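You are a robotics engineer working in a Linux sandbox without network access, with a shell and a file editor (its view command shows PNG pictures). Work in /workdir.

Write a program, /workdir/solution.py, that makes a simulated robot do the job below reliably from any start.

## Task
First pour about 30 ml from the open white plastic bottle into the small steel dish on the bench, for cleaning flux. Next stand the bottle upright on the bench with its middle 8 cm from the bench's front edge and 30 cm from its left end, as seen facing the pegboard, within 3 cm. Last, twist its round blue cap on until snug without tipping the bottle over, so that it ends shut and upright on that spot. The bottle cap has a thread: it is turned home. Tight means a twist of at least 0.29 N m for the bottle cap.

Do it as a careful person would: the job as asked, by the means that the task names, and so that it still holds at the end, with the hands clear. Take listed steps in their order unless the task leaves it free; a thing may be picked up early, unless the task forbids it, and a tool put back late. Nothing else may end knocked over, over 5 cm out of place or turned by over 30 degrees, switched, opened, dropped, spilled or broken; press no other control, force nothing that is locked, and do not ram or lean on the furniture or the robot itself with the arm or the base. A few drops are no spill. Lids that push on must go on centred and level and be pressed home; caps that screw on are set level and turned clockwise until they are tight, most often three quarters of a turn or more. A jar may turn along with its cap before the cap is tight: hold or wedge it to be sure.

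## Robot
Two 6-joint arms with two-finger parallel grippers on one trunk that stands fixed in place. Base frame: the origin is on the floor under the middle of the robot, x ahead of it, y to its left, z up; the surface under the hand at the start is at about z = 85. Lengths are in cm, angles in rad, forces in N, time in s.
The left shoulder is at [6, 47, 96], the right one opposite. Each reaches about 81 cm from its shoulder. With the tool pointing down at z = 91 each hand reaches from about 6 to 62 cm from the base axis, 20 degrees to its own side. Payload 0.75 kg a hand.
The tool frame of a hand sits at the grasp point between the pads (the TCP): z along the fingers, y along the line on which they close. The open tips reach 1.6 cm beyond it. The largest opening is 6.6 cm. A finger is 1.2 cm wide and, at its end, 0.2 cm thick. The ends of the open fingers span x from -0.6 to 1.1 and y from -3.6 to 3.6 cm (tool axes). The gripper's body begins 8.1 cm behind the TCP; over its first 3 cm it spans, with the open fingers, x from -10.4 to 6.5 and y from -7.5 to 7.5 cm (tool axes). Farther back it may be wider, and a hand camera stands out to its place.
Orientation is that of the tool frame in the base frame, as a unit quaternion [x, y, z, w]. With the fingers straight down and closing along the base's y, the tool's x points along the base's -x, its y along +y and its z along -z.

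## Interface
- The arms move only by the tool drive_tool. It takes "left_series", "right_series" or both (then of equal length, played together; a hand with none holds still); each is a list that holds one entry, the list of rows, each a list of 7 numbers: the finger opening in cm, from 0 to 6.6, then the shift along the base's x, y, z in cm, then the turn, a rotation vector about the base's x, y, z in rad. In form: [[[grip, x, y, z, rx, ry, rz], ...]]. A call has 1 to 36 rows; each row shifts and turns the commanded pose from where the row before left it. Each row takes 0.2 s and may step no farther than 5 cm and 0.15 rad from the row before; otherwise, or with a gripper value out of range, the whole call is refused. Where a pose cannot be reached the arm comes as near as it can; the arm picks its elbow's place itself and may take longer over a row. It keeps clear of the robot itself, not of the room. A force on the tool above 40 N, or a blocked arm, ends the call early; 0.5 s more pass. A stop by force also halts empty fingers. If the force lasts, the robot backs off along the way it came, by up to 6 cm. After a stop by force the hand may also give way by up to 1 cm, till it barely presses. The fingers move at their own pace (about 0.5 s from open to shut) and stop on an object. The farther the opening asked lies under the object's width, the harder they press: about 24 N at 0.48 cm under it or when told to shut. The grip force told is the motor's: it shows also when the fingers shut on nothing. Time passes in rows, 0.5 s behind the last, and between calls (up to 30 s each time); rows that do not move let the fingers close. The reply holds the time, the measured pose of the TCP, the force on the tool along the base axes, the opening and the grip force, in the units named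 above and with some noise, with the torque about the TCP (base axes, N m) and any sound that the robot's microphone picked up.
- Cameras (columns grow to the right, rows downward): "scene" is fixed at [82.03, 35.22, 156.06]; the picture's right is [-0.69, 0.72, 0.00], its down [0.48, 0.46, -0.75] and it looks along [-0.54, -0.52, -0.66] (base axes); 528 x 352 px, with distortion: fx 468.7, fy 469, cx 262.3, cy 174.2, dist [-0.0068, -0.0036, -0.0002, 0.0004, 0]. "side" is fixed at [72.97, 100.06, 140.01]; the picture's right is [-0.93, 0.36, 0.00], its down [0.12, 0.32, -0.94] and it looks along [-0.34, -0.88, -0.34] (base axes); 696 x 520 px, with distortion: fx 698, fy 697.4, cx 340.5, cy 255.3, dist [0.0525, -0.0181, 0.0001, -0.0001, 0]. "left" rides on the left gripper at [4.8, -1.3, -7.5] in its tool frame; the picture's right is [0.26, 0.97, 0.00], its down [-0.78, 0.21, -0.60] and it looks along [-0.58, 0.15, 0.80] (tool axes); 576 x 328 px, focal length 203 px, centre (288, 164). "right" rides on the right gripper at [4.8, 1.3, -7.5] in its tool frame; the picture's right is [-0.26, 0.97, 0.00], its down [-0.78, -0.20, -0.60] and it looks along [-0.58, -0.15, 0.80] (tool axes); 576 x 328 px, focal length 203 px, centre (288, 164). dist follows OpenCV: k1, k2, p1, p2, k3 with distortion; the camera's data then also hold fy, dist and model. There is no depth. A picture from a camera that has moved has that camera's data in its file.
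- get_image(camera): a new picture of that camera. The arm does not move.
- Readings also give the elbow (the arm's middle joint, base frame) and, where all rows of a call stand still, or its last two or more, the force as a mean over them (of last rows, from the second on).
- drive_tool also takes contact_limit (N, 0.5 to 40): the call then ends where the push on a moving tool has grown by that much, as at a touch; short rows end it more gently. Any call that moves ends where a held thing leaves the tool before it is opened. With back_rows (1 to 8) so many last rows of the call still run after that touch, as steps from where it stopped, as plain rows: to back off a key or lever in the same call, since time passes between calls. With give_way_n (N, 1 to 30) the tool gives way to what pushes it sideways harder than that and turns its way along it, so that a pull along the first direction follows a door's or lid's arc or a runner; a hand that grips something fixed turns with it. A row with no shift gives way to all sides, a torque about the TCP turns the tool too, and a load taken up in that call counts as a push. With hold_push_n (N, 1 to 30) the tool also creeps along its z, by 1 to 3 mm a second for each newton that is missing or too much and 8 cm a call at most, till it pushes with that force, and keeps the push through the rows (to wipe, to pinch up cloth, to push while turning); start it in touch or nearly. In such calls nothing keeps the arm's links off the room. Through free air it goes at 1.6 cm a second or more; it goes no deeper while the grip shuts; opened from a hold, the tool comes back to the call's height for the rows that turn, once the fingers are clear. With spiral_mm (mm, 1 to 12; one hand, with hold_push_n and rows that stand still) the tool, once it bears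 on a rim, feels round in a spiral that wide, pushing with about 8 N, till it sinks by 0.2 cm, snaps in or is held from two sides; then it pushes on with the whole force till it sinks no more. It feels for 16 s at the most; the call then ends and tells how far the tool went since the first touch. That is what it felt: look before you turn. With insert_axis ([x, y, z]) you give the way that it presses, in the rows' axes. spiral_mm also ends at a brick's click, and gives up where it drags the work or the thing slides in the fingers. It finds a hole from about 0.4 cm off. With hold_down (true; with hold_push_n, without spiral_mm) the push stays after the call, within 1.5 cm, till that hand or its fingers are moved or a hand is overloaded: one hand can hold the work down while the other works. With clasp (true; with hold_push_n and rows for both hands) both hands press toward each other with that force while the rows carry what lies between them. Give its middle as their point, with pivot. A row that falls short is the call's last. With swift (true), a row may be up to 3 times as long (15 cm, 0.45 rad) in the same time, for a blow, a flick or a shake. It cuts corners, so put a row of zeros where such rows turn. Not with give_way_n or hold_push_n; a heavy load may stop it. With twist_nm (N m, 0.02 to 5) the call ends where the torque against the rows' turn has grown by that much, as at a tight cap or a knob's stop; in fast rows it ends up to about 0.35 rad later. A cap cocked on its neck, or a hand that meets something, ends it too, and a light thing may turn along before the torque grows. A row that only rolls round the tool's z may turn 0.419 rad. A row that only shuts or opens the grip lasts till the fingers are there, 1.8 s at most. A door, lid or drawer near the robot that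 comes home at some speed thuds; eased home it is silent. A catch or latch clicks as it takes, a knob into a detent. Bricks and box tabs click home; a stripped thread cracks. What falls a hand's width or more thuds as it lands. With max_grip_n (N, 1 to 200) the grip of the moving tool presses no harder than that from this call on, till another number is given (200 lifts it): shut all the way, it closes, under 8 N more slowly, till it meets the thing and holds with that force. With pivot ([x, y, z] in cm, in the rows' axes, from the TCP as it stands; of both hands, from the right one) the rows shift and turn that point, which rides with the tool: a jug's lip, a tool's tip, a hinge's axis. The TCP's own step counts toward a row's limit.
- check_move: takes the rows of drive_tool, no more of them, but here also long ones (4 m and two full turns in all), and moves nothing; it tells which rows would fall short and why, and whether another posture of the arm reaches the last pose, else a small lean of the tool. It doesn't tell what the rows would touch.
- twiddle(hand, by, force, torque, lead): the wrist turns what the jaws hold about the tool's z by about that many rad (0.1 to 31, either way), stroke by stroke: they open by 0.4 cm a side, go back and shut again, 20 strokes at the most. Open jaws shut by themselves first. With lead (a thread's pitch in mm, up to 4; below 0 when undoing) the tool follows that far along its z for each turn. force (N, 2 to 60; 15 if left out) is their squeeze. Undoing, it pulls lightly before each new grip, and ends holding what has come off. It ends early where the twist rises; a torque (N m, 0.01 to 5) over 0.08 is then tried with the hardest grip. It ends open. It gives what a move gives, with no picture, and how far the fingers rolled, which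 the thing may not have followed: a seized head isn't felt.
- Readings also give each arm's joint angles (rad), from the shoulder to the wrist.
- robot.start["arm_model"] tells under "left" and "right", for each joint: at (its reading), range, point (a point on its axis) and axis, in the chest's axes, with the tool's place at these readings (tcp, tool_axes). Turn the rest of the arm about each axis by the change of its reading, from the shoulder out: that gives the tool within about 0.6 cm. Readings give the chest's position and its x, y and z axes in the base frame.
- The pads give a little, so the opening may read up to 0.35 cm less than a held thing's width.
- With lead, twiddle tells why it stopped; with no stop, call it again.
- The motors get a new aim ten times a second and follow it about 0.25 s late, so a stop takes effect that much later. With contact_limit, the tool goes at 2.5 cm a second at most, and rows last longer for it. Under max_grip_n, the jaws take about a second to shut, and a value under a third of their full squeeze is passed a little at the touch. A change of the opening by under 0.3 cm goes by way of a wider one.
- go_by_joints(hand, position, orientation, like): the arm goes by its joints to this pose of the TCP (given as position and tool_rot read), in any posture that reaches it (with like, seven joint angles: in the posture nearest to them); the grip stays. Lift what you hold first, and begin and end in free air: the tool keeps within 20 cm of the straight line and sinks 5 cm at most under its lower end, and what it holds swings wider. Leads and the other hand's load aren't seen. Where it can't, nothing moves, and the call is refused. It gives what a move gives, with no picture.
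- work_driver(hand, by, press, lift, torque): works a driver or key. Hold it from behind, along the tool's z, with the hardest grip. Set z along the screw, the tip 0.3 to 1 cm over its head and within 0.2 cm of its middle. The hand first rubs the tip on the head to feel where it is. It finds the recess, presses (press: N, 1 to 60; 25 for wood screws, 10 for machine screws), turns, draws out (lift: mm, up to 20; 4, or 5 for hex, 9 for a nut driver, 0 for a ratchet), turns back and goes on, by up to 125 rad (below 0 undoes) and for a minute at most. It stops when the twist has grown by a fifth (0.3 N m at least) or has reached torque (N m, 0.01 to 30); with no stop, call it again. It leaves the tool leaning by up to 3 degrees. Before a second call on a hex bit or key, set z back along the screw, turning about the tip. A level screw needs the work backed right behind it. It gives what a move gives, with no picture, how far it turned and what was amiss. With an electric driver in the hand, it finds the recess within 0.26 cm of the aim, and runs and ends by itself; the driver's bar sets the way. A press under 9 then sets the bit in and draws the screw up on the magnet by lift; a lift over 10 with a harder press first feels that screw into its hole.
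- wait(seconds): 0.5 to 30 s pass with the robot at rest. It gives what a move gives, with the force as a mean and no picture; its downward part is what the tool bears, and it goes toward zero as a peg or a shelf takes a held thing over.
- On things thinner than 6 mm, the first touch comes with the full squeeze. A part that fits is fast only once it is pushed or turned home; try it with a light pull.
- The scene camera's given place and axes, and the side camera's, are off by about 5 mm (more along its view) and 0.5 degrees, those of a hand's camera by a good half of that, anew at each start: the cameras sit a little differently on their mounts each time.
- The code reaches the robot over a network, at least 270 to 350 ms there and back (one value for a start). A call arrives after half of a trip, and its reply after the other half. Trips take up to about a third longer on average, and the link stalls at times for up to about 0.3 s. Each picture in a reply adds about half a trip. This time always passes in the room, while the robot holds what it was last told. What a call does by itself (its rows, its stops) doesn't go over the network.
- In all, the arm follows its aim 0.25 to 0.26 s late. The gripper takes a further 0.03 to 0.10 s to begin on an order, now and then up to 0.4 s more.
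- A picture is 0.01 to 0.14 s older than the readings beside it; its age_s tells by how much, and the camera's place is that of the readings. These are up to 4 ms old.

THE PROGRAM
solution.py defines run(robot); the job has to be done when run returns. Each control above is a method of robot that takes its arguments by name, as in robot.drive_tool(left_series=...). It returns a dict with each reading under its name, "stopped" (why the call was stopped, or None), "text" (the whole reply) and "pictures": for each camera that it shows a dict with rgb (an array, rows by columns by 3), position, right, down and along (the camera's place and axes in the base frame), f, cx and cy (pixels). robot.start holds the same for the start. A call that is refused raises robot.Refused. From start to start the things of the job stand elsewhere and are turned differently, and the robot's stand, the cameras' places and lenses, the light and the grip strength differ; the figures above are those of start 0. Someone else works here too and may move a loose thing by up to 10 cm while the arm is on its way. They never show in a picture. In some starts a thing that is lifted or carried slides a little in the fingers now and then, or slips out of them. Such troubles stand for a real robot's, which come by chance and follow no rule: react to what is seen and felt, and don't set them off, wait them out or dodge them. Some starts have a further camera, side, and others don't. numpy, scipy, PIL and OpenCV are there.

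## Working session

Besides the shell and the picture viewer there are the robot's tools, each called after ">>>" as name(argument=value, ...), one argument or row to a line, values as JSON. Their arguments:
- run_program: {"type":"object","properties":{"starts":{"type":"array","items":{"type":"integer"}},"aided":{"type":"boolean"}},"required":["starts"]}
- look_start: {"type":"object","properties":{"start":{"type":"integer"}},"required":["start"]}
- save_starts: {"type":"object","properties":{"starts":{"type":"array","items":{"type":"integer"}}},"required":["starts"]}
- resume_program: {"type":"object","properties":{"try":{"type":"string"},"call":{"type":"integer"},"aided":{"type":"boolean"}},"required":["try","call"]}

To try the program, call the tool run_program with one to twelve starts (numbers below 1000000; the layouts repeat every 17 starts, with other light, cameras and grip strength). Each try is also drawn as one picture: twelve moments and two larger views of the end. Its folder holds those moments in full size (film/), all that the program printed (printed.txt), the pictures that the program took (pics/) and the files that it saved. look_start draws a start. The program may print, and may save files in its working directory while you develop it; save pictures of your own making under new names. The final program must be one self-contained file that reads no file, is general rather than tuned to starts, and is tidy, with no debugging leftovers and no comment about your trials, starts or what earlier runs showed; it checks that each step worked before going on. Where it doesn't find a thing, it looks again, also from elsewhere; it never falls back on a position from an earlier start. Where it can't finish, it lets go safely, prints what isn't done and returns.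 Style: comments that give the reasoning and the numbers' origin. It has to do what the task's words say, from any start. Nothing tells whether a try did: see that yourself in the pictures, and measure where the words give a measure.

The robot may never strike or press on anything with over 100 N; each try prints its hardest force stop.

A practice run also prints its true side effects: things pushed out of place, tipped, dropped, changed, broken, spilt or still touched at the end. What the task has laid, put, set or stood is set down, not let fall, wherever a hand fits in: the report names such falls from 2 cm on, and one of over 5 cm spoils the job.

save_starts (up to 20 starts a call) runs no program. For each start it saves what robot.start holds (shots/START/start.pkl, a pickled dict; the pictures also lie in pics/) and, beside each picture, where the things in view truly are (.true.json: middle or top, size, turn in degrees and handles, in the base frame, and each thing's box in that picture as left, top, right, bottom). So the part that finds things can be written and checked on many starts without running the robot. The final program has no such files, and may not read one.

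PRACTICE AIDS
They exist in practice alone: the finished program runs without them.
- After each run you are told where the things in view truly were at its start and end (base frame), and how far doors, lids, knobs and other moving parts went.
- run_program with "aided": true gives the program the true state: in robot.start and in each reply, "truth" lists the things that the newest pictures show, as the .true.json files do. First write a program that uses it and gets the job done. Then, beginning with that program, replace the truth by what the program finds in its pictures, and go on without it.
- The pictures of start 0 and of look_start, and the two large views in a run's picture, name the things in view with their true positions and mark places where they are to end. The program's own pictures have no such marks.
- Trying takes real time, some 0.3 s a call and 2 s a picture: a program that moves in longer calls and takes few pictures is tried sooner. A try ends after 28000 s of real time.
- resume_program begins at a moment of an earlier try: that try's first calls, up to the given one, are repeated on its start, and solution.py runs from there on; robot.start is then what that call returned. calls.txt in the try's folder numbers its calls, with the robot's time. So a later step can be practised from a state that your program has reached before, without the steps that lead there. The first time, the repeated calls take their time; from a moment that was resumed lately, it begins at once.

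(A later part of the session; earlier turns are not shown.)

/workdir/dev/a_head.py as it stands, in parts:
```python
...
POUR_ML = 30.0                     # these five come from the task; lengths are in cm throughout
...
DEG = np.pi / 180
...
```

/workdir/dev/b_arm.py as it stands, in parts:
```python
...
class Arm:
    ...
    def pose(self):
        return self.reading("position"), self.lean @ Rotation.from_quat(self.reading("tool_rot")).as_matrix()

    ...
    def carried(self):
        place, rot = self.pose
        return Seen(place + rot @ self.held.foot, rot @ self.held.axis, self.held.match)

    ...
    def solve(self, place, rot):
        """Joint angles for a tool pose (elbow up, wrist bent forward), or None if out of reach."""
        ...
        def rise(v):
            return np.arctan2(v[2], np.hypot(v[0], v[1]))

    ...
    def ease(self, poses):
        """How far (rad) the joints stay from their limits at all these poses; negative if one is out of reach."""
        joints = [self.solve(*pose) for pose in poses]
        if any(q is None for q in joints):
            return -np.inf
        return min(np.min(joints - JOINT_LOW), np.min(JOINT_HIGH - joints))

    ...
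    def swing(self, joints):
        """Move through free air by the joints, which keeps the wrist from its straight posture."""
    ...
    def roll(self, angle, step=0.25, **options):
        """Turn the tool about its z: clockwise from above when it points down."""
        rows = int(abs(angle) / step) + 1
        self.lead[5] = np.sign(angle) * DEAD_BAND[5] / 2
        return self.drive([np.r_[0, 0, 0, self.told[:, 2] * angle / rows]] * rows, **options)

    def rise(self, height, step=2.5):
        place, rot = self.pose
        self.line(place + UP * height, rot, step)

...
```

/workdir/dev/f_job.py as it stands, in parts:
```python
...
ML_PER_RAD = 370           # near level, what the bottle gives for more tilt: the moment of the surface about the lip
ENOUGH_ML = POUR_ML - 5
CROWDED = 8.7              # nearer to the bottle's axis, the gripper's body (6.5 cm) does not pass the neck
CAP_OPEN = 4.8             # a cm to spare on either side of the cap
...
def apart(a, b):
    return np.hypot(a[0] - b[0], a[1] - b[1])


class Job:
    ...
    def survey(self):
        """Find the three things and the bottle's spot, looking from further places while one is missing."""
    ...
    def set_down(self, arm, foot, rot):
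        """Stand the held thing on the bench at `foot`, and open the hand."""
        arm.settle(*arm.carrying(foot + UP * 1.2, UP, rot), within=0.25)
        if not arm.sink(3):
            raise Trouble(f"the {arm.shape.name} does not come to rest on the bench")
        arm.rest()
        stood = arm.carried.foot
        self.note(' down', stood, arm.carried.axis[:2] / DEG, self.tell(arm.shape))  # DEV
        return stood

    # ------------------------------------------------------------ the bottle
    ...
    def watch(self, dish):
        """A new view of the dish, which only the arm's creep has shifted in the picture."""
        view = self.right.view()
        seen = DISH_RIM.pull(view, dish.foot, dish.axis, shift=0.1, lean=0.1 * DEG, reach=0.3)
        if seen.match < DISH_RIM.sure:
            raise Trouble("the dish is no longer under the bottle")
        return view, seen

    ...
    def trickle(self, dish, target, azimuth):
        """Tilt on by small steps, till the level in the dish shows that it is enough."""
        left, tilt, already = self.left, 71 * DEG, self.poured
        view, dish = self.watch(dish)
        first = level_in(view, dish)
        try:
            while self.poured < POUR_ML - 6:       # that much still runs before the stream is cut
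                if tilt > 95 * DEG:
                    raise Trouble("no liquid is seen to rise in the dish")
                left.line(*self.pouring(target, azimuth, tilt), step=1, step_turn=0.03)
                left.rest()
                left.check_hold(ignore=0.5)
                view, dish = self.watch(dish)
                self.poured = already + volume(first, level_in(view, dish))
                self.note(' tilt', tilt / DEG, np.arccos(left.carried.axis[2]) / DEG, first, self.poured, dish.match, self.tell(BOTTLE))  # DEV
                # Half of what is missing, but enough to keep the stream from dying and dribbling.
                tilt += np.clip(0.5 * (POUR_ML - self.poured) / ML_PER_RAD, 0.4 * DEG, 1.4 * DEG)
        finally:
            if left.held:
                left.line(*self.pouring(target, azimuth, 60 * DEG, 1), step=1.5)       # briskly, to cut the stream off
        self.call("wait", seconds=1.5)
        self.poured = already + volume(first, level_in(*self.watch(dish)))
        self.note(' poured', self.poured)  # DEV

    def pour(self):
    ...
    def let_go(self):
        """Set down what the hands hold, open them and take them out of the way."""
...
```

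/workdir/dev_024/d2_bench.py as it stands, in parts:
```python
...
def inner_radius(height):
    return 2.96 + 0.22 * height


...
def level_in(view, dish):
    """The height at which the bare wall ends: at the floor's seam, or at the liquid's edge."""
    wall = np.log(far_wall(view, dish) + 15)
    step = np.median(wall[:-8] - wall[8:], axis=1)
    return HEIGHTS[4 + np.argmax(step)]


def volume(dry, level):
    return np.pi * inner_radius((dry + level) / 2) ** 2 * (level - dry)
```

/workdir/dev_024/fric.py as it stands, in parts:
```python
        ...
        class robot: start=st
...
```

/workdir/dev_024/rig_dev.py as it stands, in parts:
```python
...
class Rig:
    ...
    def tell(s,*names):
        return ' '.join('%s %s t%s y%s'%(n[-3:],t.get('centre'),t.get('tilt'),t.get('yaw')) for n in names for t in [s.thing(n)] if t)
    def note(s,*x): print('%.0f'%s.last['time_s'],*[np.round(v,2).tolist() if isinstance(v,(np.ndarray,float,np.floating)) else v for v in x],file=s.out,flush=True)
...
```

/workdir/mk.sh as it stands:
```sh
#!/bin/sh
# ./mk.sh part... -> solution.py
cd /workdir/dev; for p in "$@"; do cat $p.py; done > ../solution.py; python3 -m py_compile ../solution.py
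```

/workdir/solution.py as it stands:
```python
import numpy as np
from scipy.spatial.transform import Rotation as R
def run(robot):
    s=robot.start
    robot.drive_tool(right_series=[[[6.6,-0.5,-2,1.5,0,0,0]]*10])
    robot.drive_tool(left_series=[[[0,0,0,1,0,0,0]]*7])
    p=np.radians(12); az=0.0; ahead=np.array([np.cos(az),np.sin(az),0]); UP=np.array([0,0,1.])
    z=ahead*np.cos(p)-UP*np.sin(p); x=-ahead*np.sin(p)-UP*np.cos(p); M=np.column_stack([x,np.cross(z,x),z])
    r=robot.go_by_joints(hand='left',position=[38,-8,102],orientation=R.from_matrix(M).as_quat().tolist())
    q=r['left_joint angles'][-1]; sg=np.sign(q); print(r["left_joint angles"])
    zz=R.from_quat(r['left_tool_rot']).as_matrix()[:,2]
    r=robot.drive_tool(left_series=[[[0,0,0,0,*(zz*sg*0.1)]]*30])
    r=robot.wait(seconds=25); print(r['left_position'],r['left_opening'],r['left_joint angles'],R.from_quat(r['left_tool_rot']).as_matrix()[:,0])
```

View /tmp/a.png

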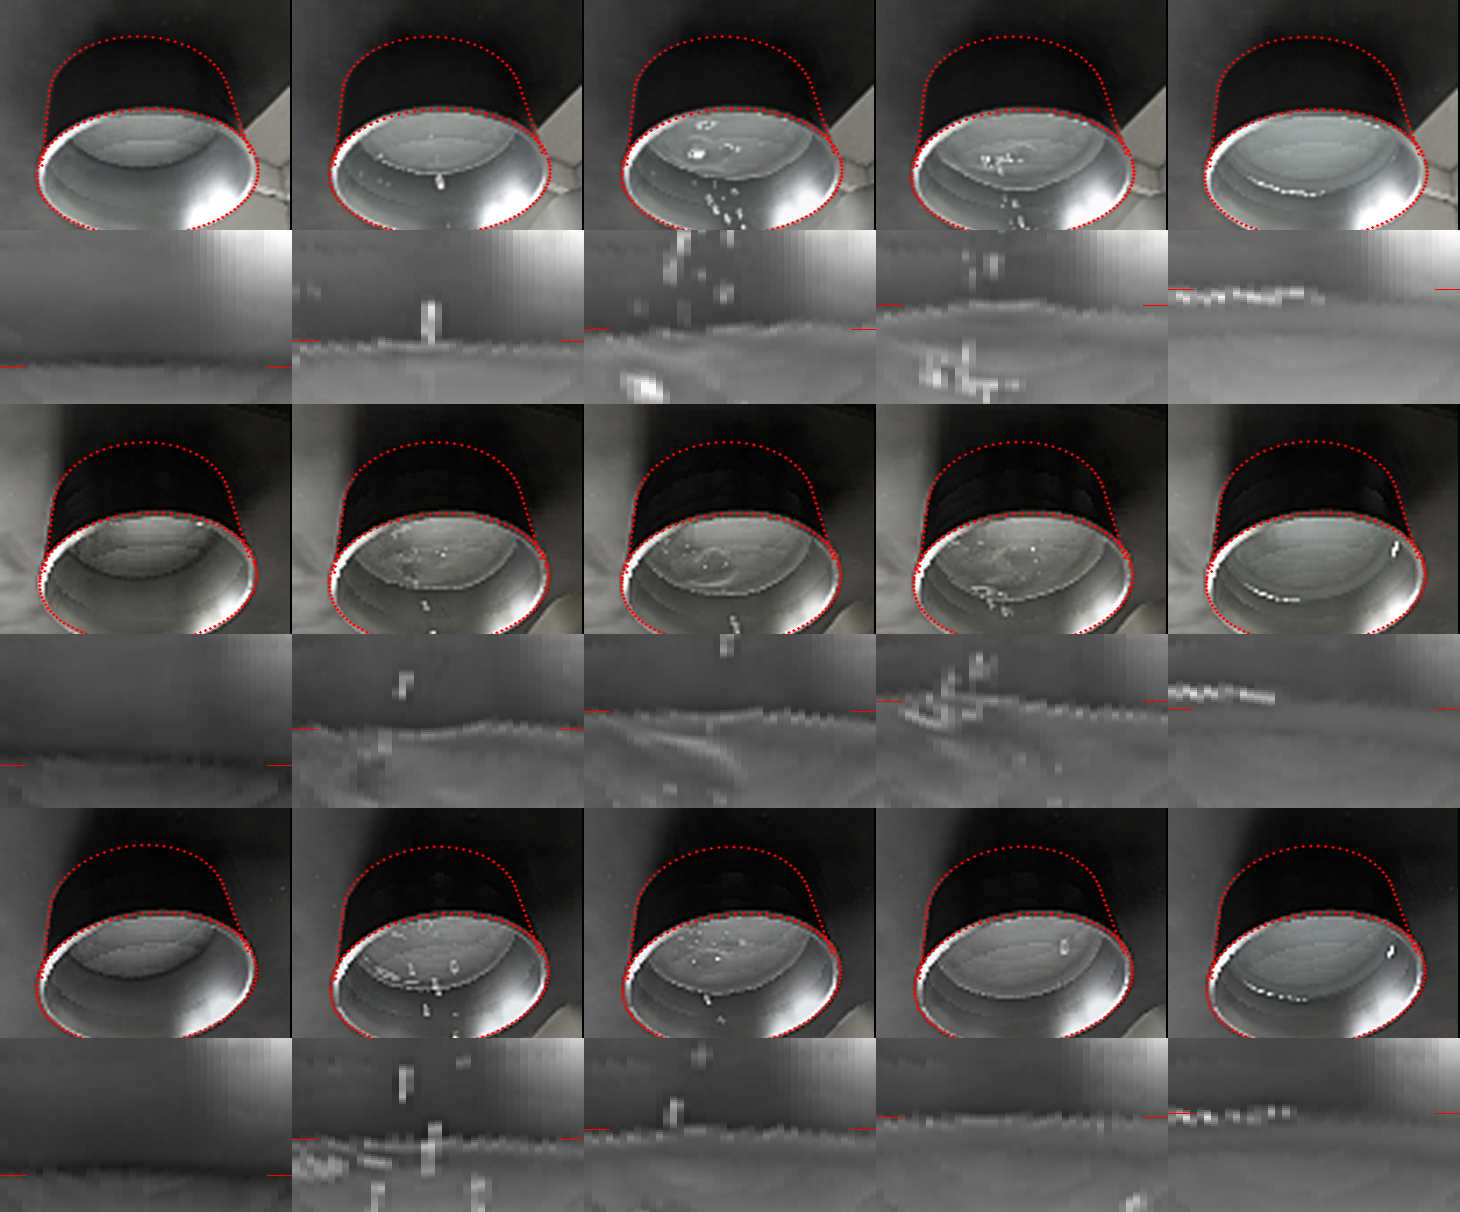

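```bash
cd /workdir && python3 - <<'E'
import sys; sys.path.insert(0,'dev'); from sub import sub
sub('dev/f_job.py',[
("""        view, dish = self.watch(dish)
        first = level_in(view, dish)
        try:
            while self.poured < POUR_ML - 6:       # that much still runs before the stream is cut
""","""        view, dish = self.watch(dish)
        levels = [level_in(view, dish)]            # the first four are read before anything flows
        try:
            while self.poured < POUR_ML - 4:       # that much still runs before the stream is cut
"""),
("""                self.poured = already + volume(first, level_in(view, dish))
                self.note(' tilt', tilt / DEG, np.arccos(left.carried.axis[2]) / DEG, first, self.poured""",
"""                levels.append(level_in(view, dish))
                self.poured = already + volume(np.median(levels[:4]), levels[-1])
                self.note(' tilt', tilt / DEG, np.arccos(left.carried.axis[2]) / DEG, np.median(levels[:4]), self.poured"""),
("""        self.poured = already + volume(first, level_in(*self.watch(dish)))
""","""        self.poured = already + volume(np.median(levels[:4]), level_in(*self.watch(dish)))
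"""),
])
E
cat > dev/y_gauge.py <<'E'


def run(robot):
    job = Job(robot)
    for _ in range(3):
        try:
            job.survey()
            job.pour()
            break
        except Trouble as trouble:
            print(trouble)
            if 'holds only' in str(trouble):
                break
            job.let_go()
    print('estimate %.1f' % job.poured)
    left = job.left
    left.rise(7)
    best = None
    for x, y, az in product((30, 35, 40, 45), range(-15, 41, 5), range(-100, 30, 10)):
        place = np.array([x, y, 101.0])
        if apart(place, job.places[DISH]) < 19 or y > job.spot[1] + 45: continue
        q = left.solve(place, aim(az * DEG, 14 * DEG))
        if q is None or abs(q[5]) < 0.6: continue
        m = min(left.ease([(place, aim(az * DEG, 14 * DEG))]), 0.3) * 40 - apart(place, left.pose[0]) / 5 - abs(q - left.here).max()
        if best is None or m > best[0]: best = m, place, az, q
    _, place, az, q = best
    left.swing(q)
    left.roll(-np.sign(q[5]) * 3.0, step=0.1)
    robot.wait(seconds=25)
    print('emptied at', place, np.round(left.carried.axis, 2))
E
./mk.sh a_head c_view d_shape d2_bench b_arm f_job y_gauge z_dev && grep -n "_run\b" solution.py
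```

```text
1583:_Job, _run = Job, run
1611:        _run(robot)
```

```bash
cd /workdir && sed -i 's/left.roll(-np.sign(q\[5\])/left.roll(np.sign(q[5])/' dev/y_gauge.py && ./mk.sh a_head c_view d_shape d2_bench b_arm f_job y_gauge z_dev && tail -45 solution.py | head -12
```

```text
        if apart(place, job.places[DISH]) < 19 or y > job.spot[1] + 45: continue
        q = left.solve(place, aim(az * DEG, 14 * DEG))
        if q is None or abs(q[5]) < 0.6: continue
        m = min(left.ease([(place, aim(az * DEG, 14 * DEG))]), 0.3) * 40 - apart(place, left.pose[0]) / 5 - abs(q - left.here).max()
        if best is None or m > best[0]: best = m, place, az, q
    _, place, az, q = best
    left.swing(q)
    left.roll(np.sign(q[5]) * 3.0, step=0.1)
    robot.wait(seconds=25)
    print('emptied at', place, np.round(left.carried.axis, 2))
```

>>> run_program(
  starts=[221,222,223,224,225,226,227,228,229,230],
  aided=true,
)

```text
start 221: the program ran to its end; ended at 243 s after 133 calls; force stops 0; side effects: alcohol tipped; spilled 90 ml or g; alcohol is still touched; something was spilt; picture: runs/034_start221/film.png
truly, at the start (base frame, cm): alcohol bottle middle [48.3, -4.0, 91.4], turned 78.0 degrees; steel dish middle [37.6, 10.8, 86.6], turned -155.0 degrees; bench left end top [46.0, 0.0, 85.0], turned -90.0 degrees; bottle cap middle [35.0, -20.0, 85.8], turned -90.0 degrees; spare memory chip middle [55.2, -16.5, 85.8], turned -95.0 degrees; windowed chip middle [55.3, -22.2, 85.9], turned -92.0 degrees; flux brush middle [54.2, -3.2, 86.0], turned -86.0 degrees; chip tray middle [57.2, -20.0, 85.4], turned -90.0 degrees; tester socket lever middle [58.5, -31.1, 90.1], turned to 0.0 degrees (shut 0.0, open 85.0); spare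 memory chip middle [59.2, -16.5, 85.8], turned -86.0 degrees; windowed chip middle [59.1, -22.2, 85.9], turned -87.0 degrees; test key middle [59.2, -37.0, 87.8], slid to -0.0 (shut 0.0, open 0.2); memory chip tester middle [61.7, -34.0, 87.2], turned -90.0 degrees; block battery middle [65.1, -26.4, 85.8], turned -6.0 degrees; cartridge middle [65.9, -7.7, 86.0], turned -85.0 degrees; block battery middle [67.0, -33.1, 88.8], turned -90.0 degrees
truly, at the end (base frame, cm): alcohol bottle middle [34.8, 29.8, 101.0], turned -87.0 degrees; steel dish middle [37.6, 10.8, 86.6], turned -155.0 degrees; bench left end top [46.0, 0.0, 85.0], turned -90.0 degrees; bottle cap middle [35.0, -20.0, 85.8], turned -90.0 degrees; tester socket lever middle [58.5, -31.1, 90.1], turned to 0.0 degrees (shut 0.0, open 85.0); flux brush middle [54.2, -3.2, 86.0], turned -86.0 degrees; windowed chip middle [55.3, -22.2, 85.9], turned -92.0 degrees; spare memory chip middle [55.2, -16.5, 85.8], turned -95.0 degrees; test key middle [59.2, -37.0, 87.8], slid to -0.0 (shut 0.0, open 0.2)
truly, parts that move: tester socket lever turns from 0 (shut) to 85 (open) degrees: 0 at the start, 0 to 0 on the way, 0 at the end; test key slides from 0 (shut) to 2 (open) mm: -0 at the start, -0 to -0 on the way, -0 at the end; eraser drawer slides from 0 (shut) to 85 (open) mm: 0 at the start, 0 to 0 on the way, 0 at the end; eraser start key slides from 0 (shut) to 2 (open) mm: -0 at the start, -0 to -0 on the way, -0 at the end; eraser timer dial turns from 0 (shut) to 270 (open) degrees: 0 at the start, 0 to 0 on the way, 0 at the end
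the bottle slides in the left hand
estimate 33.8
emptied at [ 35.  30. 101.] [-0.67 -0.24 -0.7 ]

start 222: the program ran to its end; ended at 200 s after 94 calls; force stops 0; side effects: alcohol tipped; spilled 94 ml or g; alcohol is still touched; something was spilt; picture: runs/034_start222/film.png
truly, at the start (base frame, cm): alcohol bottle middle [41.1, 3.0, 91.4], turned -84.0 degrees; steel dish middle [42.1, 20.4, 86.6], turned 90.0 degrees; bench left end top [46.0, 5.0, 85.0], turned -90.0 degrees; bottle cap middle [35.0, -15.0, 85.8], turned -90.0 degrees; flux brush middle [54.2, 14.0, 86.0], turned -86.0 degrees; spare memory chip middle [55.2, -11.5, 85.8], turned -95.0 degrees; windowed chip middle [55.3, -17.2, 85.9], turned -92.0 degrees; chip tray middle [57.2, -15.0, 85.4], turned -90.0 degrees; spare memory chip middle [59.2, -11.5, 85.8], turned -86.0 degrees; tester socket lever middle [58.5, -26.1, 90.1], turned to 0.0 degrees (shut 0.0, open 85.0); windowed chip middle [59.1, -17.2, 85.9], turned -87.0 degrees; cartridge middle [65.9, 4.8, 86.0], turned -93.0 degrees; test key middle [59.2, -32.0, 87.8], slid to -0.0 (shut 0.0, open 0.2); cartridge middle [65.9, -2.7, 86.0], turned -85.0 degrees
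truly, at the end (base frame, cm): alcohol bottle middle [31.5, 4.3, 99.2], turned 54.0 degrees; steel dish middle [42.1, 20.4, 86.6], turned 90.0 degrees; bench left end top [46.0, 5.0, 85.0], turned -90.0 degrees; bottle cap middle [35.0, -15.0, 85.8], turned -90.0 degrees; flux brush middle [54.2, 14.0, 86.0], turned -86.0 degrees; spare memory chip middle [55.2, -11.5, 85.8], turned -95.0 degrees; spare memory chip middle [59.2, -11.5, 85.8], turned -86.0 degrees; windowed chip middle [55.3, -17.2, 85.9], turned -92.0 degrees; chip tray middle [57.2, -15.0, 85.4], turned -90.0 degrees; cartridge middle [65.9, 4.8, 86.0], turned -93.0 degrees; windowed chip middle [59.1, -17.2, 85.9], turned -87.0 degrees; cartridge middle [65.9, -2.7, 86.0], turned -85.0 degrees; tester socket lever middle [58.5, -26.1, 90.1], turned to 0.0 degrees (shut 0.0, open 85.0); test key middle [59.2, -32.0, 87.8], slid to -0.0 (shut 0.0, open 0.2)
truly, parts that move: tester socket lever turns from 0 (shut) to 85 (open) degrees: 0 at the start, 0 to 0 on the way, 0 at the end; test key slides from 0 (shut) to 2 (open) mm: -0 at the start, -0 to -0 on the way, -0 at the end; eraser start key slides from 0 (shut) to 2 (open) mm: -0 at the start, -0 to -0 on the way, -0 at the end
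estimate 31.3
emptied at [ 30.   5. 101.] [-0.69  0.11 -0.72]

start 223: the program ran to its end; ended at 193 s after 103 calls; force stops 0; side effects: alcohol tipped; spilled 88 ml or g; alcohol is still touched; something was spilt; picture: runs/034_start223/film.png
truly, at the start (base frame, cm): alcohol bottle middle [28.4, 8.2, 91.4], turned 166.0 degrees; steel dish middle [40.8, 14.9, 86.6], turned 1.0 degrees; bench left end top [41.0, 5.0, 85.0], turned -90.0 degrees; bottle cap middle [30.0, -15.0, 85.8], turned -90.0 degrees; flux brush middle [49.2, 12.5, 86.0], turned -86.0 degrees; spare memory chip middle [50.2, -11.5, 85.8], turned -95.0 degrees; windowed chip middle [50.3, -17.2, 85.9], turned -92.0 degrees; chip tray middle [52.2, -15.0, 85.4], turned -90.0 degrees; spare memory chip middle [54.2, -11.5, 85.8], turned -86.0 degrees; windowed chip middle [54.1, -17.2, 85.9], turned -87.0 degrees; tester socket lever middle [53.5, -26.1, 90.1], turned to 0.0 degrees (shut 0.0, open 85.0); cartridge middle [60.9, 4.8, 86.0], turned -93.0 degrees; cartridge middle [60.9, -2.7, 86.0], turned -85.0 degrees; test key middle [54.2, -32.0, 87.8], slid to -0.0 (shut 0.0, open 0.2); block battery middle [60.1, -21.4, 85.8], turned -6.0 degrees; memory chip tester middle [56.7, -29.0, 87.2], turned -90.0 degrees
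truly, at the end (base frame, cm): alcohol bottle middle [34.7, 33.6, 101.0], turned -176.0 degrees; steel dish middle [40.8, 14.9, 86.6], turned 1.0 degrees; bench left end top [41.0, 5.0, 85.0], turned -90.0 degrees; bottle cap middle [30.0, -15.0, 85.8], turned -90.0 degrees; flux brush middle [49.2, 12.5, 86.0], turned -86.0 degrees; tester socket lever middle [53.5, -26.1, 90.1], turned to 0.0 degrees (shut 0.0, open 85.0); test key middle [54.2, -32.0, 87.8], slid to -0.0 (shut 0.0, open 0.2); windowed chip middle [50.3, -17.2, 85.9], turned -92.0 degrees; cartridge middle [60.9, 4.8, 86.0], turned -93.0 degrees; spare memory chip middle [50.2, -11.5, 85.8], turned -95.0 degrees; memory chip tester middle [56.7, -29.0, 87.2], turned -90.0 degrees; chip tray middle [52.2, -15.0, 85.4], turned -90.0 degrees; windowed chip middle [54.1, -17.2, 85.9], turned -87.0 degrees; spare memory chip middle [54.2, -11.5, 85.8], turned -86.0 degrees
truly, parts that move: tester socket lever turns from 0 (shut) to 85 (open) degrees: 0 at the start, 0 to 0 on the way, 0 at the end; test key slides from 0 (shut) to 2 (open) mm: -0 at the start, -0 to -0 on the way, -0 at the end; eraser start key slides from 0 (shut) to 2 (open) mm: -0 at the start, -0 to -0 on the way, -0 at the end
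estimate 36.2
emptied at [ 35.  35. 101.] [-0.57 -0.36 -0.73]

start 224: the program ran to its end; ended at 202 s after 103 calls; force stops 0; side effects: alcohol tipped; spilled 92 ml or g; alcohol is still touched; something was spilt; picture: runs/034_start224/film.png
truly, at the start (base frame, cm): alcohol bottle middle [37.6, 8.4, 91.4], turned 119.0 degrees; steel dish middle [28.8, 20.5, 86.6], turned 87.0 degrees; bench left end top [41.0, 5.0, 85.0], turned -90.0 degrees; bottle cap middle [30.0, -15.0, 85.8], turned -90.0 degrees; spare memory chip middle [50.2, -11.5, 85.8], turned -95.0 degrees; flux brush middle [49.2, 11.1, 86.0], turned -86.0 degrees; windowed chip middle [50.3, -17.2, 85.9], turned -92.0 degrees; chip tray middle [52.2, -15.0, 85.4], turned -90.0 degrees; spare memory chip middle [54.2, -11.5, 85.8], turned -86.0 degrees; windowed chip middle [54.1, -17.2, 85.9], turned -87.0 degrees; tester socket lever middle [53.5, -26.0, 90.1], turned to 0.0 degrees (shut 0.0, open 85.0); cartridge middle [60.9, -2.7, 86.0], turned -85.0 degrees; cartridge middle [60.9, 4.8, 86.0], turned -93.0 degrees; block battery middle [60.2, -21.4, 85.8], turned -6.0 degrees; test key middle [54.2, -32.0, 87.8], slid to -0.0 (shut 0.0, open 0.2); memory chip tester middle [56.8, -29.0, 87.2], turned -90.0 degrees
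truly, at the end (base frame, cm): alcohol bottle middle [45.1, 34.6, 99.8], turned -107.0 degrees; steel dish middle [28.8, 20.5, 86.6], turned 87.0 degrees; bench left end top [41.0, 5.0, 85.0], turned -90.0 degrees; flux brush middle [49.2, 11.1, 86.0], turned -86.0 degrees; bottle cap middle [30.0, -15.0, 85.8], turned -90.0 degrees; cartridge middle [60.9, 4.8, 86.0], turned -93.0 degrees; tester socket lever middle [53.5, -26.0, 90.1], turned to 0.0 degrees (shut 0.0, open 85.0); test key middle [54.2, -32.0, 87.8], slid to -0.0 (shut 0.0, open 0.2); windowed chip middle [50.3, -17.2, 85.9], turned -92.0 degrees; spare memory chip middle [50.2, -11.5, 85.8], turned -95.0 degrees; chip tray middle [52.2, -15.0, 85.4], turned -90.0 degrees; memory chip tester middle [56.8, -29.0, 87.2], turned -90.0 degrees; windowed chip middle [54.1, -17.2, 85.9], turned -87.0 degrees; cartridge middle [60.9, -2.7, 86.0], turned -85.0 degrees; spare memory chip middle [54.2, -11.5, 85.8], turned -86.0 degrees
truly, parts that move: tester socket lever turns from 0 (shut) to 85 (open) degrees: 0 at the start, 0 to 0 on the way, 0 at the end; test key slides from 0 (shut) to 2 (open) mm: -0 at the start, -0 to -0 on the way, -0 at the end; eraser drawer slides from 0 (shut) to 85 (open) mm: 0 at the start, 0 to 0 on the way, 0 at the end; eraser start key slides from 0 (shut) to 2 (open) mm: -0 at the start, -0 to -0 on the way, -0 at the end
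estimate 33.2
emptied at [ 45.  35. 101.] [-0.63 -0.36 -0.68]

start 225: the program ran to its end; ended at 205 s after 111 calls; force stops 0; side effects: alcohol tipped; spilled 89 ml or g; alcohol is still touched; something was spilt; picture: runs/034_start225/film.png
truly, at the start (base frame, cm): alcohol bottle middle [42.1, -8.4, 91.4], turned -153.0 degrees; steel dish middle [42.6, 13.4, 86.6], turned 84.0 degrees; bench left end top [41.0, 5.0, 85.0], turned -90.0 degrees; bottle cap middle [30.0, -15.0, 85.8], turned -90.0 degrees; tester socket lever middle [53.5, -26.0, 90.1], turned to 0.0 degrees (shut 0.0, open 85.0); windowed chip middle [50.3, -17.2, 85.9], turned -92.0 degrees; spare memory chip middle [50.2, -11.5, 85.8], turned -95.0 degrees; chip tray middle [52.2, -15.0, 85.4], turned -90.0 degrees; windowed chip middle [54.1, -17.2, 85.9], turned -87.0 degrees; flux brush middle [54.2, 5.0, 86.0], turned -86.0 degrees; test key middle [54.2, -32.0, 87.8], slid to -0.0 (shut 0.0, open 0.2); spare memory chip middle [54.2, -11.5, 85.8], turned -86.0 degrees; memory chip tester middle [56.8, -29.0, 87.2], turned -90.0 degrees; block battery middle [60.2, -21.4, 85.8], turned -6.0 degrees; block battery middle [62.0, -28.0, 88.8], turned -90.0 degrees; cartridge middle [60.9, 4.8, 86.0], turned -93.0 degrees
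truly, at the end (base frame, cm): alcohol bottle middle [29.8, 29.3, 101.9], turned 132.0 degrees; steel dish middle [42.6, 13.4, 86.6], turned 84.0 degrees; bench left end top [41.0, 5.0, 85.0], turned -90.0 degrees; bottle cap middle [30.0, -15.0, 85.8], turned -90.0 degrees; tester socket lever middle [53.5, -26.0, 90.1], turned to 0.0 degrees (shut 0.0, open 85.0); flux brush middle [54.2, 5.0, 86.0], turned -86.0 degrees; test key middle [54.2, -32.0, 87.8], slid to -0.0 (shut 0.0, open 0.2); windowed chip middle [50.3, -17.2, 85.9], turned -92.0 degrees; memory chip tester middle [56.8, -29.0, 87.2], turned -90.0 degrees; spare memory chip middle [50.2, -11.5, 85.8], turned -95.0 degrees; chip tray middle [52.2, -15.0, 85.4], turned -90.0 degrees; cartridge middle [60.9, 4.8, 86.0], turned -93.0 degrees; windowed chip middle [54.1, -17.2, 85.9], turned -87.0 degrees
truly, parts that move: tester socket lever turns from 0 (shut) to 85 (open) degrees: 0 at the start, 0 to 0 on the way, 0 at the end; test key slides from 0 (shut) to 2 (open) mm: -0 at the start, -0 to -0 on the way, -0 at the end; eraser start key slides from 0 (shut) to 2 (open) mm: -0 at the start, -0 to -0 on the way, -0 at the end; eraser drawer slides from 0 (shut) to 85 (open) mm: 0 at the start, 0 to 0 on the way, 0 at the end
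estimate 32.1
emptied at [ 30.  30. 101.] [-0.63 -0.24 -0.74]

start 226: the program ran to its end; ended at 200 s after 100 calls; force stops 0; side effects: alcohol tipped; spilled 93 ml or g; alcohol is still touched; something was spilt; picture: runs/034_start226/film.png
truly, at the start (base frame, cm): alcohol bottle middle [43.5, -7.2, 91.4], turned -175.0 degrees; steel dish middle [42.9, 14.8, 86.6], turned -78.0 degrees; bench left end top [41.0, 5.0, 85.0], turned -90.0 degrees; bottle cap middle [30.0, -15.0, 85.8], turned -90.0 degrees; windowed chip middle [50.3, -17.2, 85.9], turned -92.0 degrees; spare memory chip middle [50.2, -11.5, 85.8], turned -95.0 degrees; tester socket lever middle [53.5, -26.0, 90.1], turned to 0.0 degrees (shut 0.0, open 85.0); flux brush middle [49.2, 1.1, 86.0], turned -86.0 degrees; chip tray middle [52.2, -15.0, 85.4], turned -90.0 degrees; windowed chip middle [54.1, -17.2, 85.9], turned -87.0 degrees; spare memory chip middle [54.2, -11.5, 85.8], turned -86.0 degrees; test key middle [54.2, -32.0, 87.8], slid to -0.0 (shut 0.0, open 0.2); memory chip tester middle [56.8, -29.0, 87.2], turned -90.0 degrees; block battery middle [60.2, -21.4, 85.8], turned -6.0 degrees; block battery middle [62.0, -28.0, 88.8], turned -90.0 degrees; cartridge middle [60.9, 4.8, 86.0], turned -93.0 degrees
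truly, at the end (base frame, cm): alcohol bottle middle [29.5, 29.0, 102.4], turned 150.0 degrees; steel dish middle [42.9, 14.8, 86.6], turned -78.0 degrees; bench left end top [41.0, 5.0, 85.0], turned -90.0 degrees; bottle cap middle [30.0, -15.0, 85.8], turned -90.0 degrees; tester socket lever middle [53.5, -26.0, 90.1], turned to 0.0 degrees (shut 0.0, open 85.0); flux brush middle [49.2, 1.1, 86.0], turned -86.0 degrees; windowed chip middle [50.3, -17.2, 85.9], turned -92.0 degrees; spare memory chip middle [50.2, -11.5, 85.8], turned -95.0 degrees; cartridge middle [60.9, 4.8, 86.0], turned -93.0 degrees; chip tray middle [52.2, -15.0, 85.4], turned -90.0 degrees; memory chip tester middle [56.8, -29.0, 87.2], turned -90.0 degrees; windowed chip middle [54.1, -17.2, 85.9], turned -87.0 degrees
truly, parts that move: tester socket lever turns from 0 (shut) to 85 (open) degrees: 0 at the start, 0 to 0 on the way, 0 at the end; test key slides from 0 (shut) to 2 (open) mm: -0 at the start, -0 to -0 on the way, -0 at the end; eraser start key slides from 0 (shut) to 2 (open) mm: -0 at the start, -0 to -0 on the way, -0 at the end
estimate 31.1
emptied at [ 30.  30. 101.] [-0.62 -0.25 -0.74]

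start 227: the program ran to its end; ended at 219 s after 107 calls; force stops 0; side effects: alcohol tipped; spilled 94 ml or g; alcohol is still touched; something was spilt; picture: runs/034_start227/film.png
truly, at the start (base frame, cm): alcohol bottle middle [43.1, -7.4, 91.4], turned 122.0 degrees; steel dish middle [27.5, 5.8, 86.6], turned -124.0 degrees; bench left end top [41.0, 5.0, 85.0], turned -90.0 degrees; bottle cap middle [30.0, -15.0, 85.8], turned -90.0 degrees; windowed chip middle [50.3, -17.2, 85.9], turned -92.0 degrees; tester socket lever middle [53.5, -26.1, 90.1], turned to 0.0 degrees (shut 0.0, open 85.0); spare memory chip middle [50.2, -11.5, 85.8], turned -95.0 degrees; chip tray middle [52.2, -15.0, 85.4], turned -90.0 degrees; windowed chip middle [54.1, -17.2, 85.9], turned -87.0 degrees; spare memory chip middle [54.2, -11.5, 85.8], turned -86.0 degrees; test key middle [54.2, -32.0, 87.8], slid to -0.0 (shut 0.0, open 0.2); flux brush middle [53.0, 5.0, 86.0], turned -86.0 degrees; memory chip tester middle [56.7, -29.0, 87.2], turned -90.0 degrees; block battery middle [60.1, -21.4, 85.8], turned -6.0 degrees; block battery middle [62.0, -28.1, 88.8], turned -90.0 degrees; cartridge middle [60.9, 4.8, 86.0], turned -93.0 degrees
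truly, at the end (base frame, cm): alcohol bottle middle [35.3, 26.8, 99.9], turned -105.0 degrees; steel dish middle [27.5, 5.8, 86.6], turned -124.0 degrees; bench left end top [41.0, 5.0, 85.0], turned -90.0 degrees; bottle cap middle [30.0, -15.0, 85.8], turned -90.0 degrees; flux brush middle [53.0, 5.0, 86.0], turned -86.0 degrees; cartridge middle [60.9, 4.8, 86.0], turned -93.0 degrees; tester socket lever middle [53.5, -26.1, 90.1], turned to 0.0 degrees (shut 0.0, open 85.0); test key middle [54.2, -32.0, 87.8], slid to -0.0 (shut 0.0, open 0.2); windowed chip middle [50.3, -17.2, 85.9], turned -92.0 degrees; cartridge middle [60.9, -2.7, 86.0], turned -85.0 degrees; spare memory chip middle [50.2, -11.5, 85.8], turned -95.0 degrees; memory chip tester middle [56.7, -29.0, 87.2], turned -90.0 degrees; chip tray middle [52.2, -15.0, 85.4], turned -90.0 degrees; windowed chip middle [54.1, -17.2, 85.9], turned -87.0 degrees; spare memory chip middle [54.2, -11.5, 85.8], turned -86.0 degrees
truly, parts that move: tester socket lever turns from 0 (shut) to 85 (open) degrees: 0 at the start, 0 to 0 on the way, 0 at the end; test key slides from 0 (shut) to 2 (open) mm: -0 at the start, -0 to -0 on the way, -0 at the end; eraser start key slides from 0 (shut) to 2 (open) mm: -0 at the start, -0 to -0 on the way, -0 at the end; eraser timer dial turns from 0 (shut) to 270 (open) degrees: 0 at the start, 0 to 0 on the way, 0 at the end; eraser drawer slides from 0 (shut) to 85 (open) mm: 0 at the start, 0 to 0 on the way, 0 at the end
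estimate 30.0
emptied at [ 35.  25. 101.] [-0.59 -0.33 -0.73]

start 228: the program ran to its end; ended at 192 s after 93 calls; force stops 0; side effects: alcohol tipped; spilled 90 ml or g; alcohol is still touched; something was spilt; picture: runs/034_start228/film.png
truly, at the start (base frame, cm): alcohol bottle middle [31.0, 5.3, 91.4], turned 117.0 degrees; steel dish middle [41.8, 14.0, 86.6], turned 7.0 degrees; bench left end top [41.0, 5.0, 85.0], turned -90.0 degrees; bottle cap middle [30.0, -15.0, 85.8], turned -90.0 degrees; flux brush middle [49.2, 12.1, 86.0], turned -86.0 degrees; spare memory chip middle [50.2, -11.5, 85.8], turned -95.0 degrees; windowed chip middle [50.3, -17.2, 85.9], turned -92.0 degrees; chip tray middle [52.2, -15.0, 85.4], turned -90.0 degrees; spare memory chip middle [54.2, -11.5, 85.8], turned -86.0 degrees; tester socket lever middle [53.5, -26.1, 90.1], turned to 0.0 degrees (shut 0.0, open 85.0); windowed chip middle [54.1, -17.2, 85.9], turned -87.0 degrees; cartridge middle [60.9, 4.8, 86.0], turned -93.0 degrees; test key middle [54.2, -32.0, 87.8], slid to -0.0 (shut 0.0, open 0.2); cartridge middle [60.9, -2.7, 86.0], turned -85.0 degrees; memory chip tester middle [56.7, -29.0, 87.2], turned -90.0 degrees; block battery middle [60.1, -21.4, 85.8], turned -6.0 degrees
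truly, at the end (base frame, cm): alcohol bottle middle [30.5, 29.5, 103.4], turned -125.0 degrees; steel dish middle [41.8, 14.0, 86.6], turned 7.0 degrees; bench left end top [41.0, 5.0, 85.0], turned -90.0 degrees; bottle cap middle [30.0, -15.0, 85.8], turned -90.0 degrees; flux brush middle [49.2, 12.1, 86.0], turned -86.0 degrees; tester socket lever middle [53.5, -26.1, 90.1], turned to 0.0 degrees (shut 0.0, open 85.0); test key middle [54.2, -32.0, 87.8], slid to -0.0 (shut 0.0, open 0.2); windowed chip middle [50.3, -17.2, 85.9], turned -92.0 degrees; cartridge middle [60.9, 4.8, 86.0], turned -93.0 degrees; spare memory chip middle [50.2, -11.5, 85.8], turned -95.0 degrees; memory chip tester middle [56.7, -29.0, 87.2], turned -90.0 degrees; chip tray middle [52.2, -15.0, 85.4], turned -90.0 degrees; windowed chip middle [54.1, -17.2, 85.9], turned -87.0 degrees
truly, parts that move: tester socket lever turns from 0 (shut) to 85 (open) degrees: 0 at the start, 0 to 0 on the way, 0 at the end; test key slides from 0 (shut) to 2 (open) mm: -0 at the start, -0 to -0 on the way, -0 at the end; eraser start key slides from 0 (shut) to 2 (open) mm: -0 at the start, -0 to -0 on the way, -0 at the end; eraser drawer slides from 0 (shut) to 85 (open) mm: 0 at the start, 0 to 0 on the way, 0 at the end
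estimate 32.1
emptied at [ 30.  30. 101.] [-0.62 -0.26 -0.74]

start 229: the program ran to its end; ended at 210 s after 109 calls; force stops 0; side effects: alcohol tipped; spilled 88 ml or g; alcohol is still touched; something was spilt; picture: runs/034_start229/film.png
truly, at the start (base frame, cm): alcohol bottle middle [31.2, 5.2, 91.4], turned -95.0 degrees; steel dish middle [31.4, 14.9, 86.6], turned -29.0 degrees; bench left end top [41.0, 0.0, 85.0], turned -90.0 degrees; bottle cap middle [30.0, -20.0, 85.8], turned -90.0 degrees; spare memory chip middle [50.2, -16.5, 85.8], turned -95.0 degrees; windowed chip middle [50.3, -22.2, 85.9], turned -92.0 degrees; chip tray middle [52.2, -20.0, 85.4], turned -90.0 degrees; tester socket lever middle [53.5, -31.0, 90.1], turned to 0.0 degrees (shut 0.0, open 85.0); spare memory chip middle [54.2, -16.5, 85.8], turned -86.0 degrees; windowed chip middle [54.1, -22.2, 85.9], turned -87.0 degrees; flux brush middle [49.2, 8.4, 86.0], turned -86.0 degrees; test key middle [54.2, -37.0, 87.8], slid to -0.0 (shut 0.0, open 0.2); memory chip tester middle [56.8, -34.0, 87.2], turned -90.0 degrees; block battery middle [60.2, -26.4, 85.8], turned -6.0 degrees; cartridge middle [60.9, -7.7, 86.0], turned -85.0 degrees; block battery middle [62.0, -33.0, 88.8], turned -90.0 degrees
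truly, at the end (base frame, cm): alcohol bottle middle [45.2, 30.7, 99.6], turned 105.0 degrees; steel dish middle [31.4, 14.9, 86.6], turned -29.0 degrees; bench left end top [41.0, 0.0, 85.0], turned -90.0 degrees; flux brush middle [49.2, 8.4, 86.0], turned -86.0 degrees; bottle cap middle [30.0, -20.0, 85.8], turned -90.0 degrees; cartridge middle [60.9, -0.2, 86.0], turned -93.0 degrees; tester socket lever middle [53.5, -31.0, 90.1], turned to 0.0 degrees (shut 0.0, open 85.0); windowed chip middle [50.3, -22.2, 85.9], turned -92.0 degrees; test key middle [54.2, -37.0, 87.8], slid to -0.0 (shut 0.0, open 0.2); spare memory chip middle [50.2, -16.5, 85.8], turned -95.0 degrees; chip tray middle [52.2, -20.0, 85.4], turned -90.0 degrees; windowed chip middle [54.1, -22.2, 85.9], turned -87.0 degrees; memory chip tester middle [56.8, -34.0, 87.2], turned -90.0 degrees; spare memory chip middle [54.2, -16.5, 85.8], turned -86.0 degrees; cartridge middle [60.9, -7.7, 86.0], turned -85.0 degrees
truly, parts that move: tester socket lever turns from 0 (shut) to 85 (open) degrees: 0 at the start, 0 to 0 on the way, 0 at the end; test key slides from 0 (shut) to 2 (open) mm: -0 at the start, -0 to -0 on the way, -0 at the end
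estimate 34.4
emptied at [ 45.  30. 101.] [-0.6  -0.35 -0.72]

start 230: the program ran to its end; ended at 211 s after 111 calls; force stops 0; side effects: alcohol tipped; spilled 87 ml or g; alcohol is still touched; something was spilt; picture: runs/034_start230/film.png
truly, at the start (base frame, cm): alcohol bottle middle [48.5, 5.9, 91.4], turned 82.0 degrees; steel dish middle [32.5, 6.5, 86.6], turned 39.0 degrees; bench left end top [46.0, 0.0, 85.0], turned -90.0 degrees; bottle cap middle [35.0, -20.0, 85.8], turned -90.0 degrees; spare memory chip middle [55.2, -16.5, 85.8], turned -95.0 degrees; windowed chip middle [55.3, -22.2, 85.9], turned -92.0 degrees; chip tray middle [57.2, -20.0, 85.4], turned -90.0 degrees; tester socket lever middle [58.5, -31.0, 90.1], turned to 0.0 degrees (shut 0.0, open 85.0); spare memory chip middle [59.2, -16.5, 85.8], turned -86.0 degrees; windowed chip middle [59.1, -22.2, 85.9], turned -87.0 degrees; flux brush middle [57.0, 0.0, 86.0], turned -86.0 degrees; test key middle [59.2, -37.0, 87.8], slid to -0.0 (shut 0.0, open 0.2); memory chip tester middle [61.8, -34.0, 87.2], turned -90.0 degrees; block battery middle [65.2, -26.4, 85.8], turned -6.0 degrees; cartridge middle [65.9, -7.7, 86.0], turned -85.0 degrees; block battery middle [67.0, -33.0, 88.8], turned -90.0 degrees
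truly, at the end (base frame, cm): alcohol bottle middle [40.3, 25.8, 100.0], turned -71.0 degrees; steel dish middle [32.5, 6.5, 86.6], turned 39.0 degrees; bench left end top [46.0, 0.0, 85.0], turned -90.0 degrees; bottle cap middle [35.0, -20.0, 85.8], turned -90.0 degrees; flux brush middle [57.0, 0.0, 86.0], turned -86.0 degrees; cartridge middle [65.9, -0.2, 86.0], turned -93.0 degrees; tester socket lever middle [58.5, -31.0, 90.1], turned to 0.0 degrees (shut 0.0, open 85.0); windowed chip middle [55.3, -22.2, 85.9], turned -92.0 degrees; spare memory chip middle [55.2, -16.5, 85.8], turned -95.0 degrees; cartridge middle [65.9, -7.7, 86.0], turned -85.0 degrees; chip tray middle [57.2, -20.0, 85.4], turned -90.0 degrees
truly, parts that move: tester socket lever turns from 0 (shut) to 85 (open) degrees: 0 at the start, 0 to 0 on the way, 0 at the end; test key slides from 0 (shut) to 2 (open) mm: -0 at the start, -0 to -0 on the way, -0 at the end; eraser start key slides from 0 (shut) to 2 (open) mm: -0 at the start, -0 to -0 on the way, -0 at the end; eraser drawer slides from 0 (shut) to 85 (open) mm: 0 at the start, 0 to 0 on the way, 0 at the end
estimate 36.2
emptied at [ 40.  25. 101.] [-0.58 -0.35 -0.73]
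```

```bash
cd /workdir && grep -n "levels" dev/f_job.py | head -3 && python3 - <<'E'
import sys; sys.path.insert(0,'dev'); from sub import sub
sub('dev/d2_bench.py',[
("""def volume(dry, level):
    return np.pi * inner_radius((dry + level) / 2) ** 2 * (level - dry)
""","""def volume(dry, level):
    \"\"\"The ml between two heights of the edge, which overstates them by a tenth (gauged by volume).\"\"\"
    return 0.9 * np.pi * inner_radius((dry + level) / 2) ** 2 * (level - dry)
""")])
sub('dev/f_job.py',[
("ENOUGH_ML = POUR_ML - 5\n","ENOUGH_ML = POUR_ML - 7    # the last step overshoots, and more runs before the stream is cut\n"),
("            while self.poured < POUR_ML - 4:       # that much still runs before the stream is cut\n","            while self.poured < ENOUGH_ML:\n"),
("""        stood = arm.carried.foot
        self.note(' down', stood, arm.carried.axis[:2] / DEG, self.tell(arm.shape))  # DEV
        return stood
""","""        self.note(' down', arm.carried.foot, arm.carried.axis[:2] / DEG, self.tell(arm.shape))  # DEV
        return arm.carried.foot
"""),
])
E
cat > final.sh <<'E'
#!/bin/sh
cd /workdir/dev; cat a_head.py c_view.py d_shape.py d2_bench.py b_arm.py f_job.py | grep -v '# DEV$' > ../solution.py
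cd ..; python3 -m py_compile solution.py && wc solution.py
E
chmod +x final.sh; ./final.sh; python3 -m pyflakes solution.py 2>&1 | head; grep -n "note(\|\.tag\|tell(\|DEV\|truth\|open(" solution.py; awk 'length>130' solution.py | wc -l
python3 - <<'E'
import ast,re,collections
src=open('/workdir/solution.py').read(); t=ast.parse(src)
names=[n.name for n in ast.walk(t) if isinstance(n,(ast.FunctionDef,ast.ClassDef))]
names+=[x.id for n in t.body if isinstance(n,ast.Assign) for tg in n.targets for x in ast.walk(tg) if isinstance(x,ast.Name)]
print('used once:',[n for n in names if len(re.findall(r'\b'+n+r'\b',src))<2])
for f in ast.walk(t):
    if isinstance(f,ast.FunctionDef):
        st={x.id for x in ast.walk(f) if isinstance(x,ast.Name) and isinstance(x.ctx,ast.Store)}|{a.arg for a in f.args.args}
        ld={x.id for x in ast.walk(f) if isinstance(x,ast.Name) and isinstance(x.ctx,ast.Load)}
        u=st-ld-{'_','self'}
        if u: print(f.name,u)
at=collections.Counter(x.attr for x in ast.walk(t) if isinstance(x,ast.Attribute) and isinstance(x.ctx,ast.Load))
print('attrs never read:',{x.attr for x in ast.walk(t) if isinstance(x,ast.Attribute) and isinstance(x.ctx,ast.Store)}-set(at))
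E
```

```text
398:        levels = [level_in(view, dish)]            # the first four are read before anything flows
407:                levels.append(level_in(view, dish))
408:                self.poured = already + volume(np.median(levels[:4]), levels[-1])
 1510  9897 77745 solution.py
python3.13: No module named pyflakes
1
used once: []
attrs never read: set()
```

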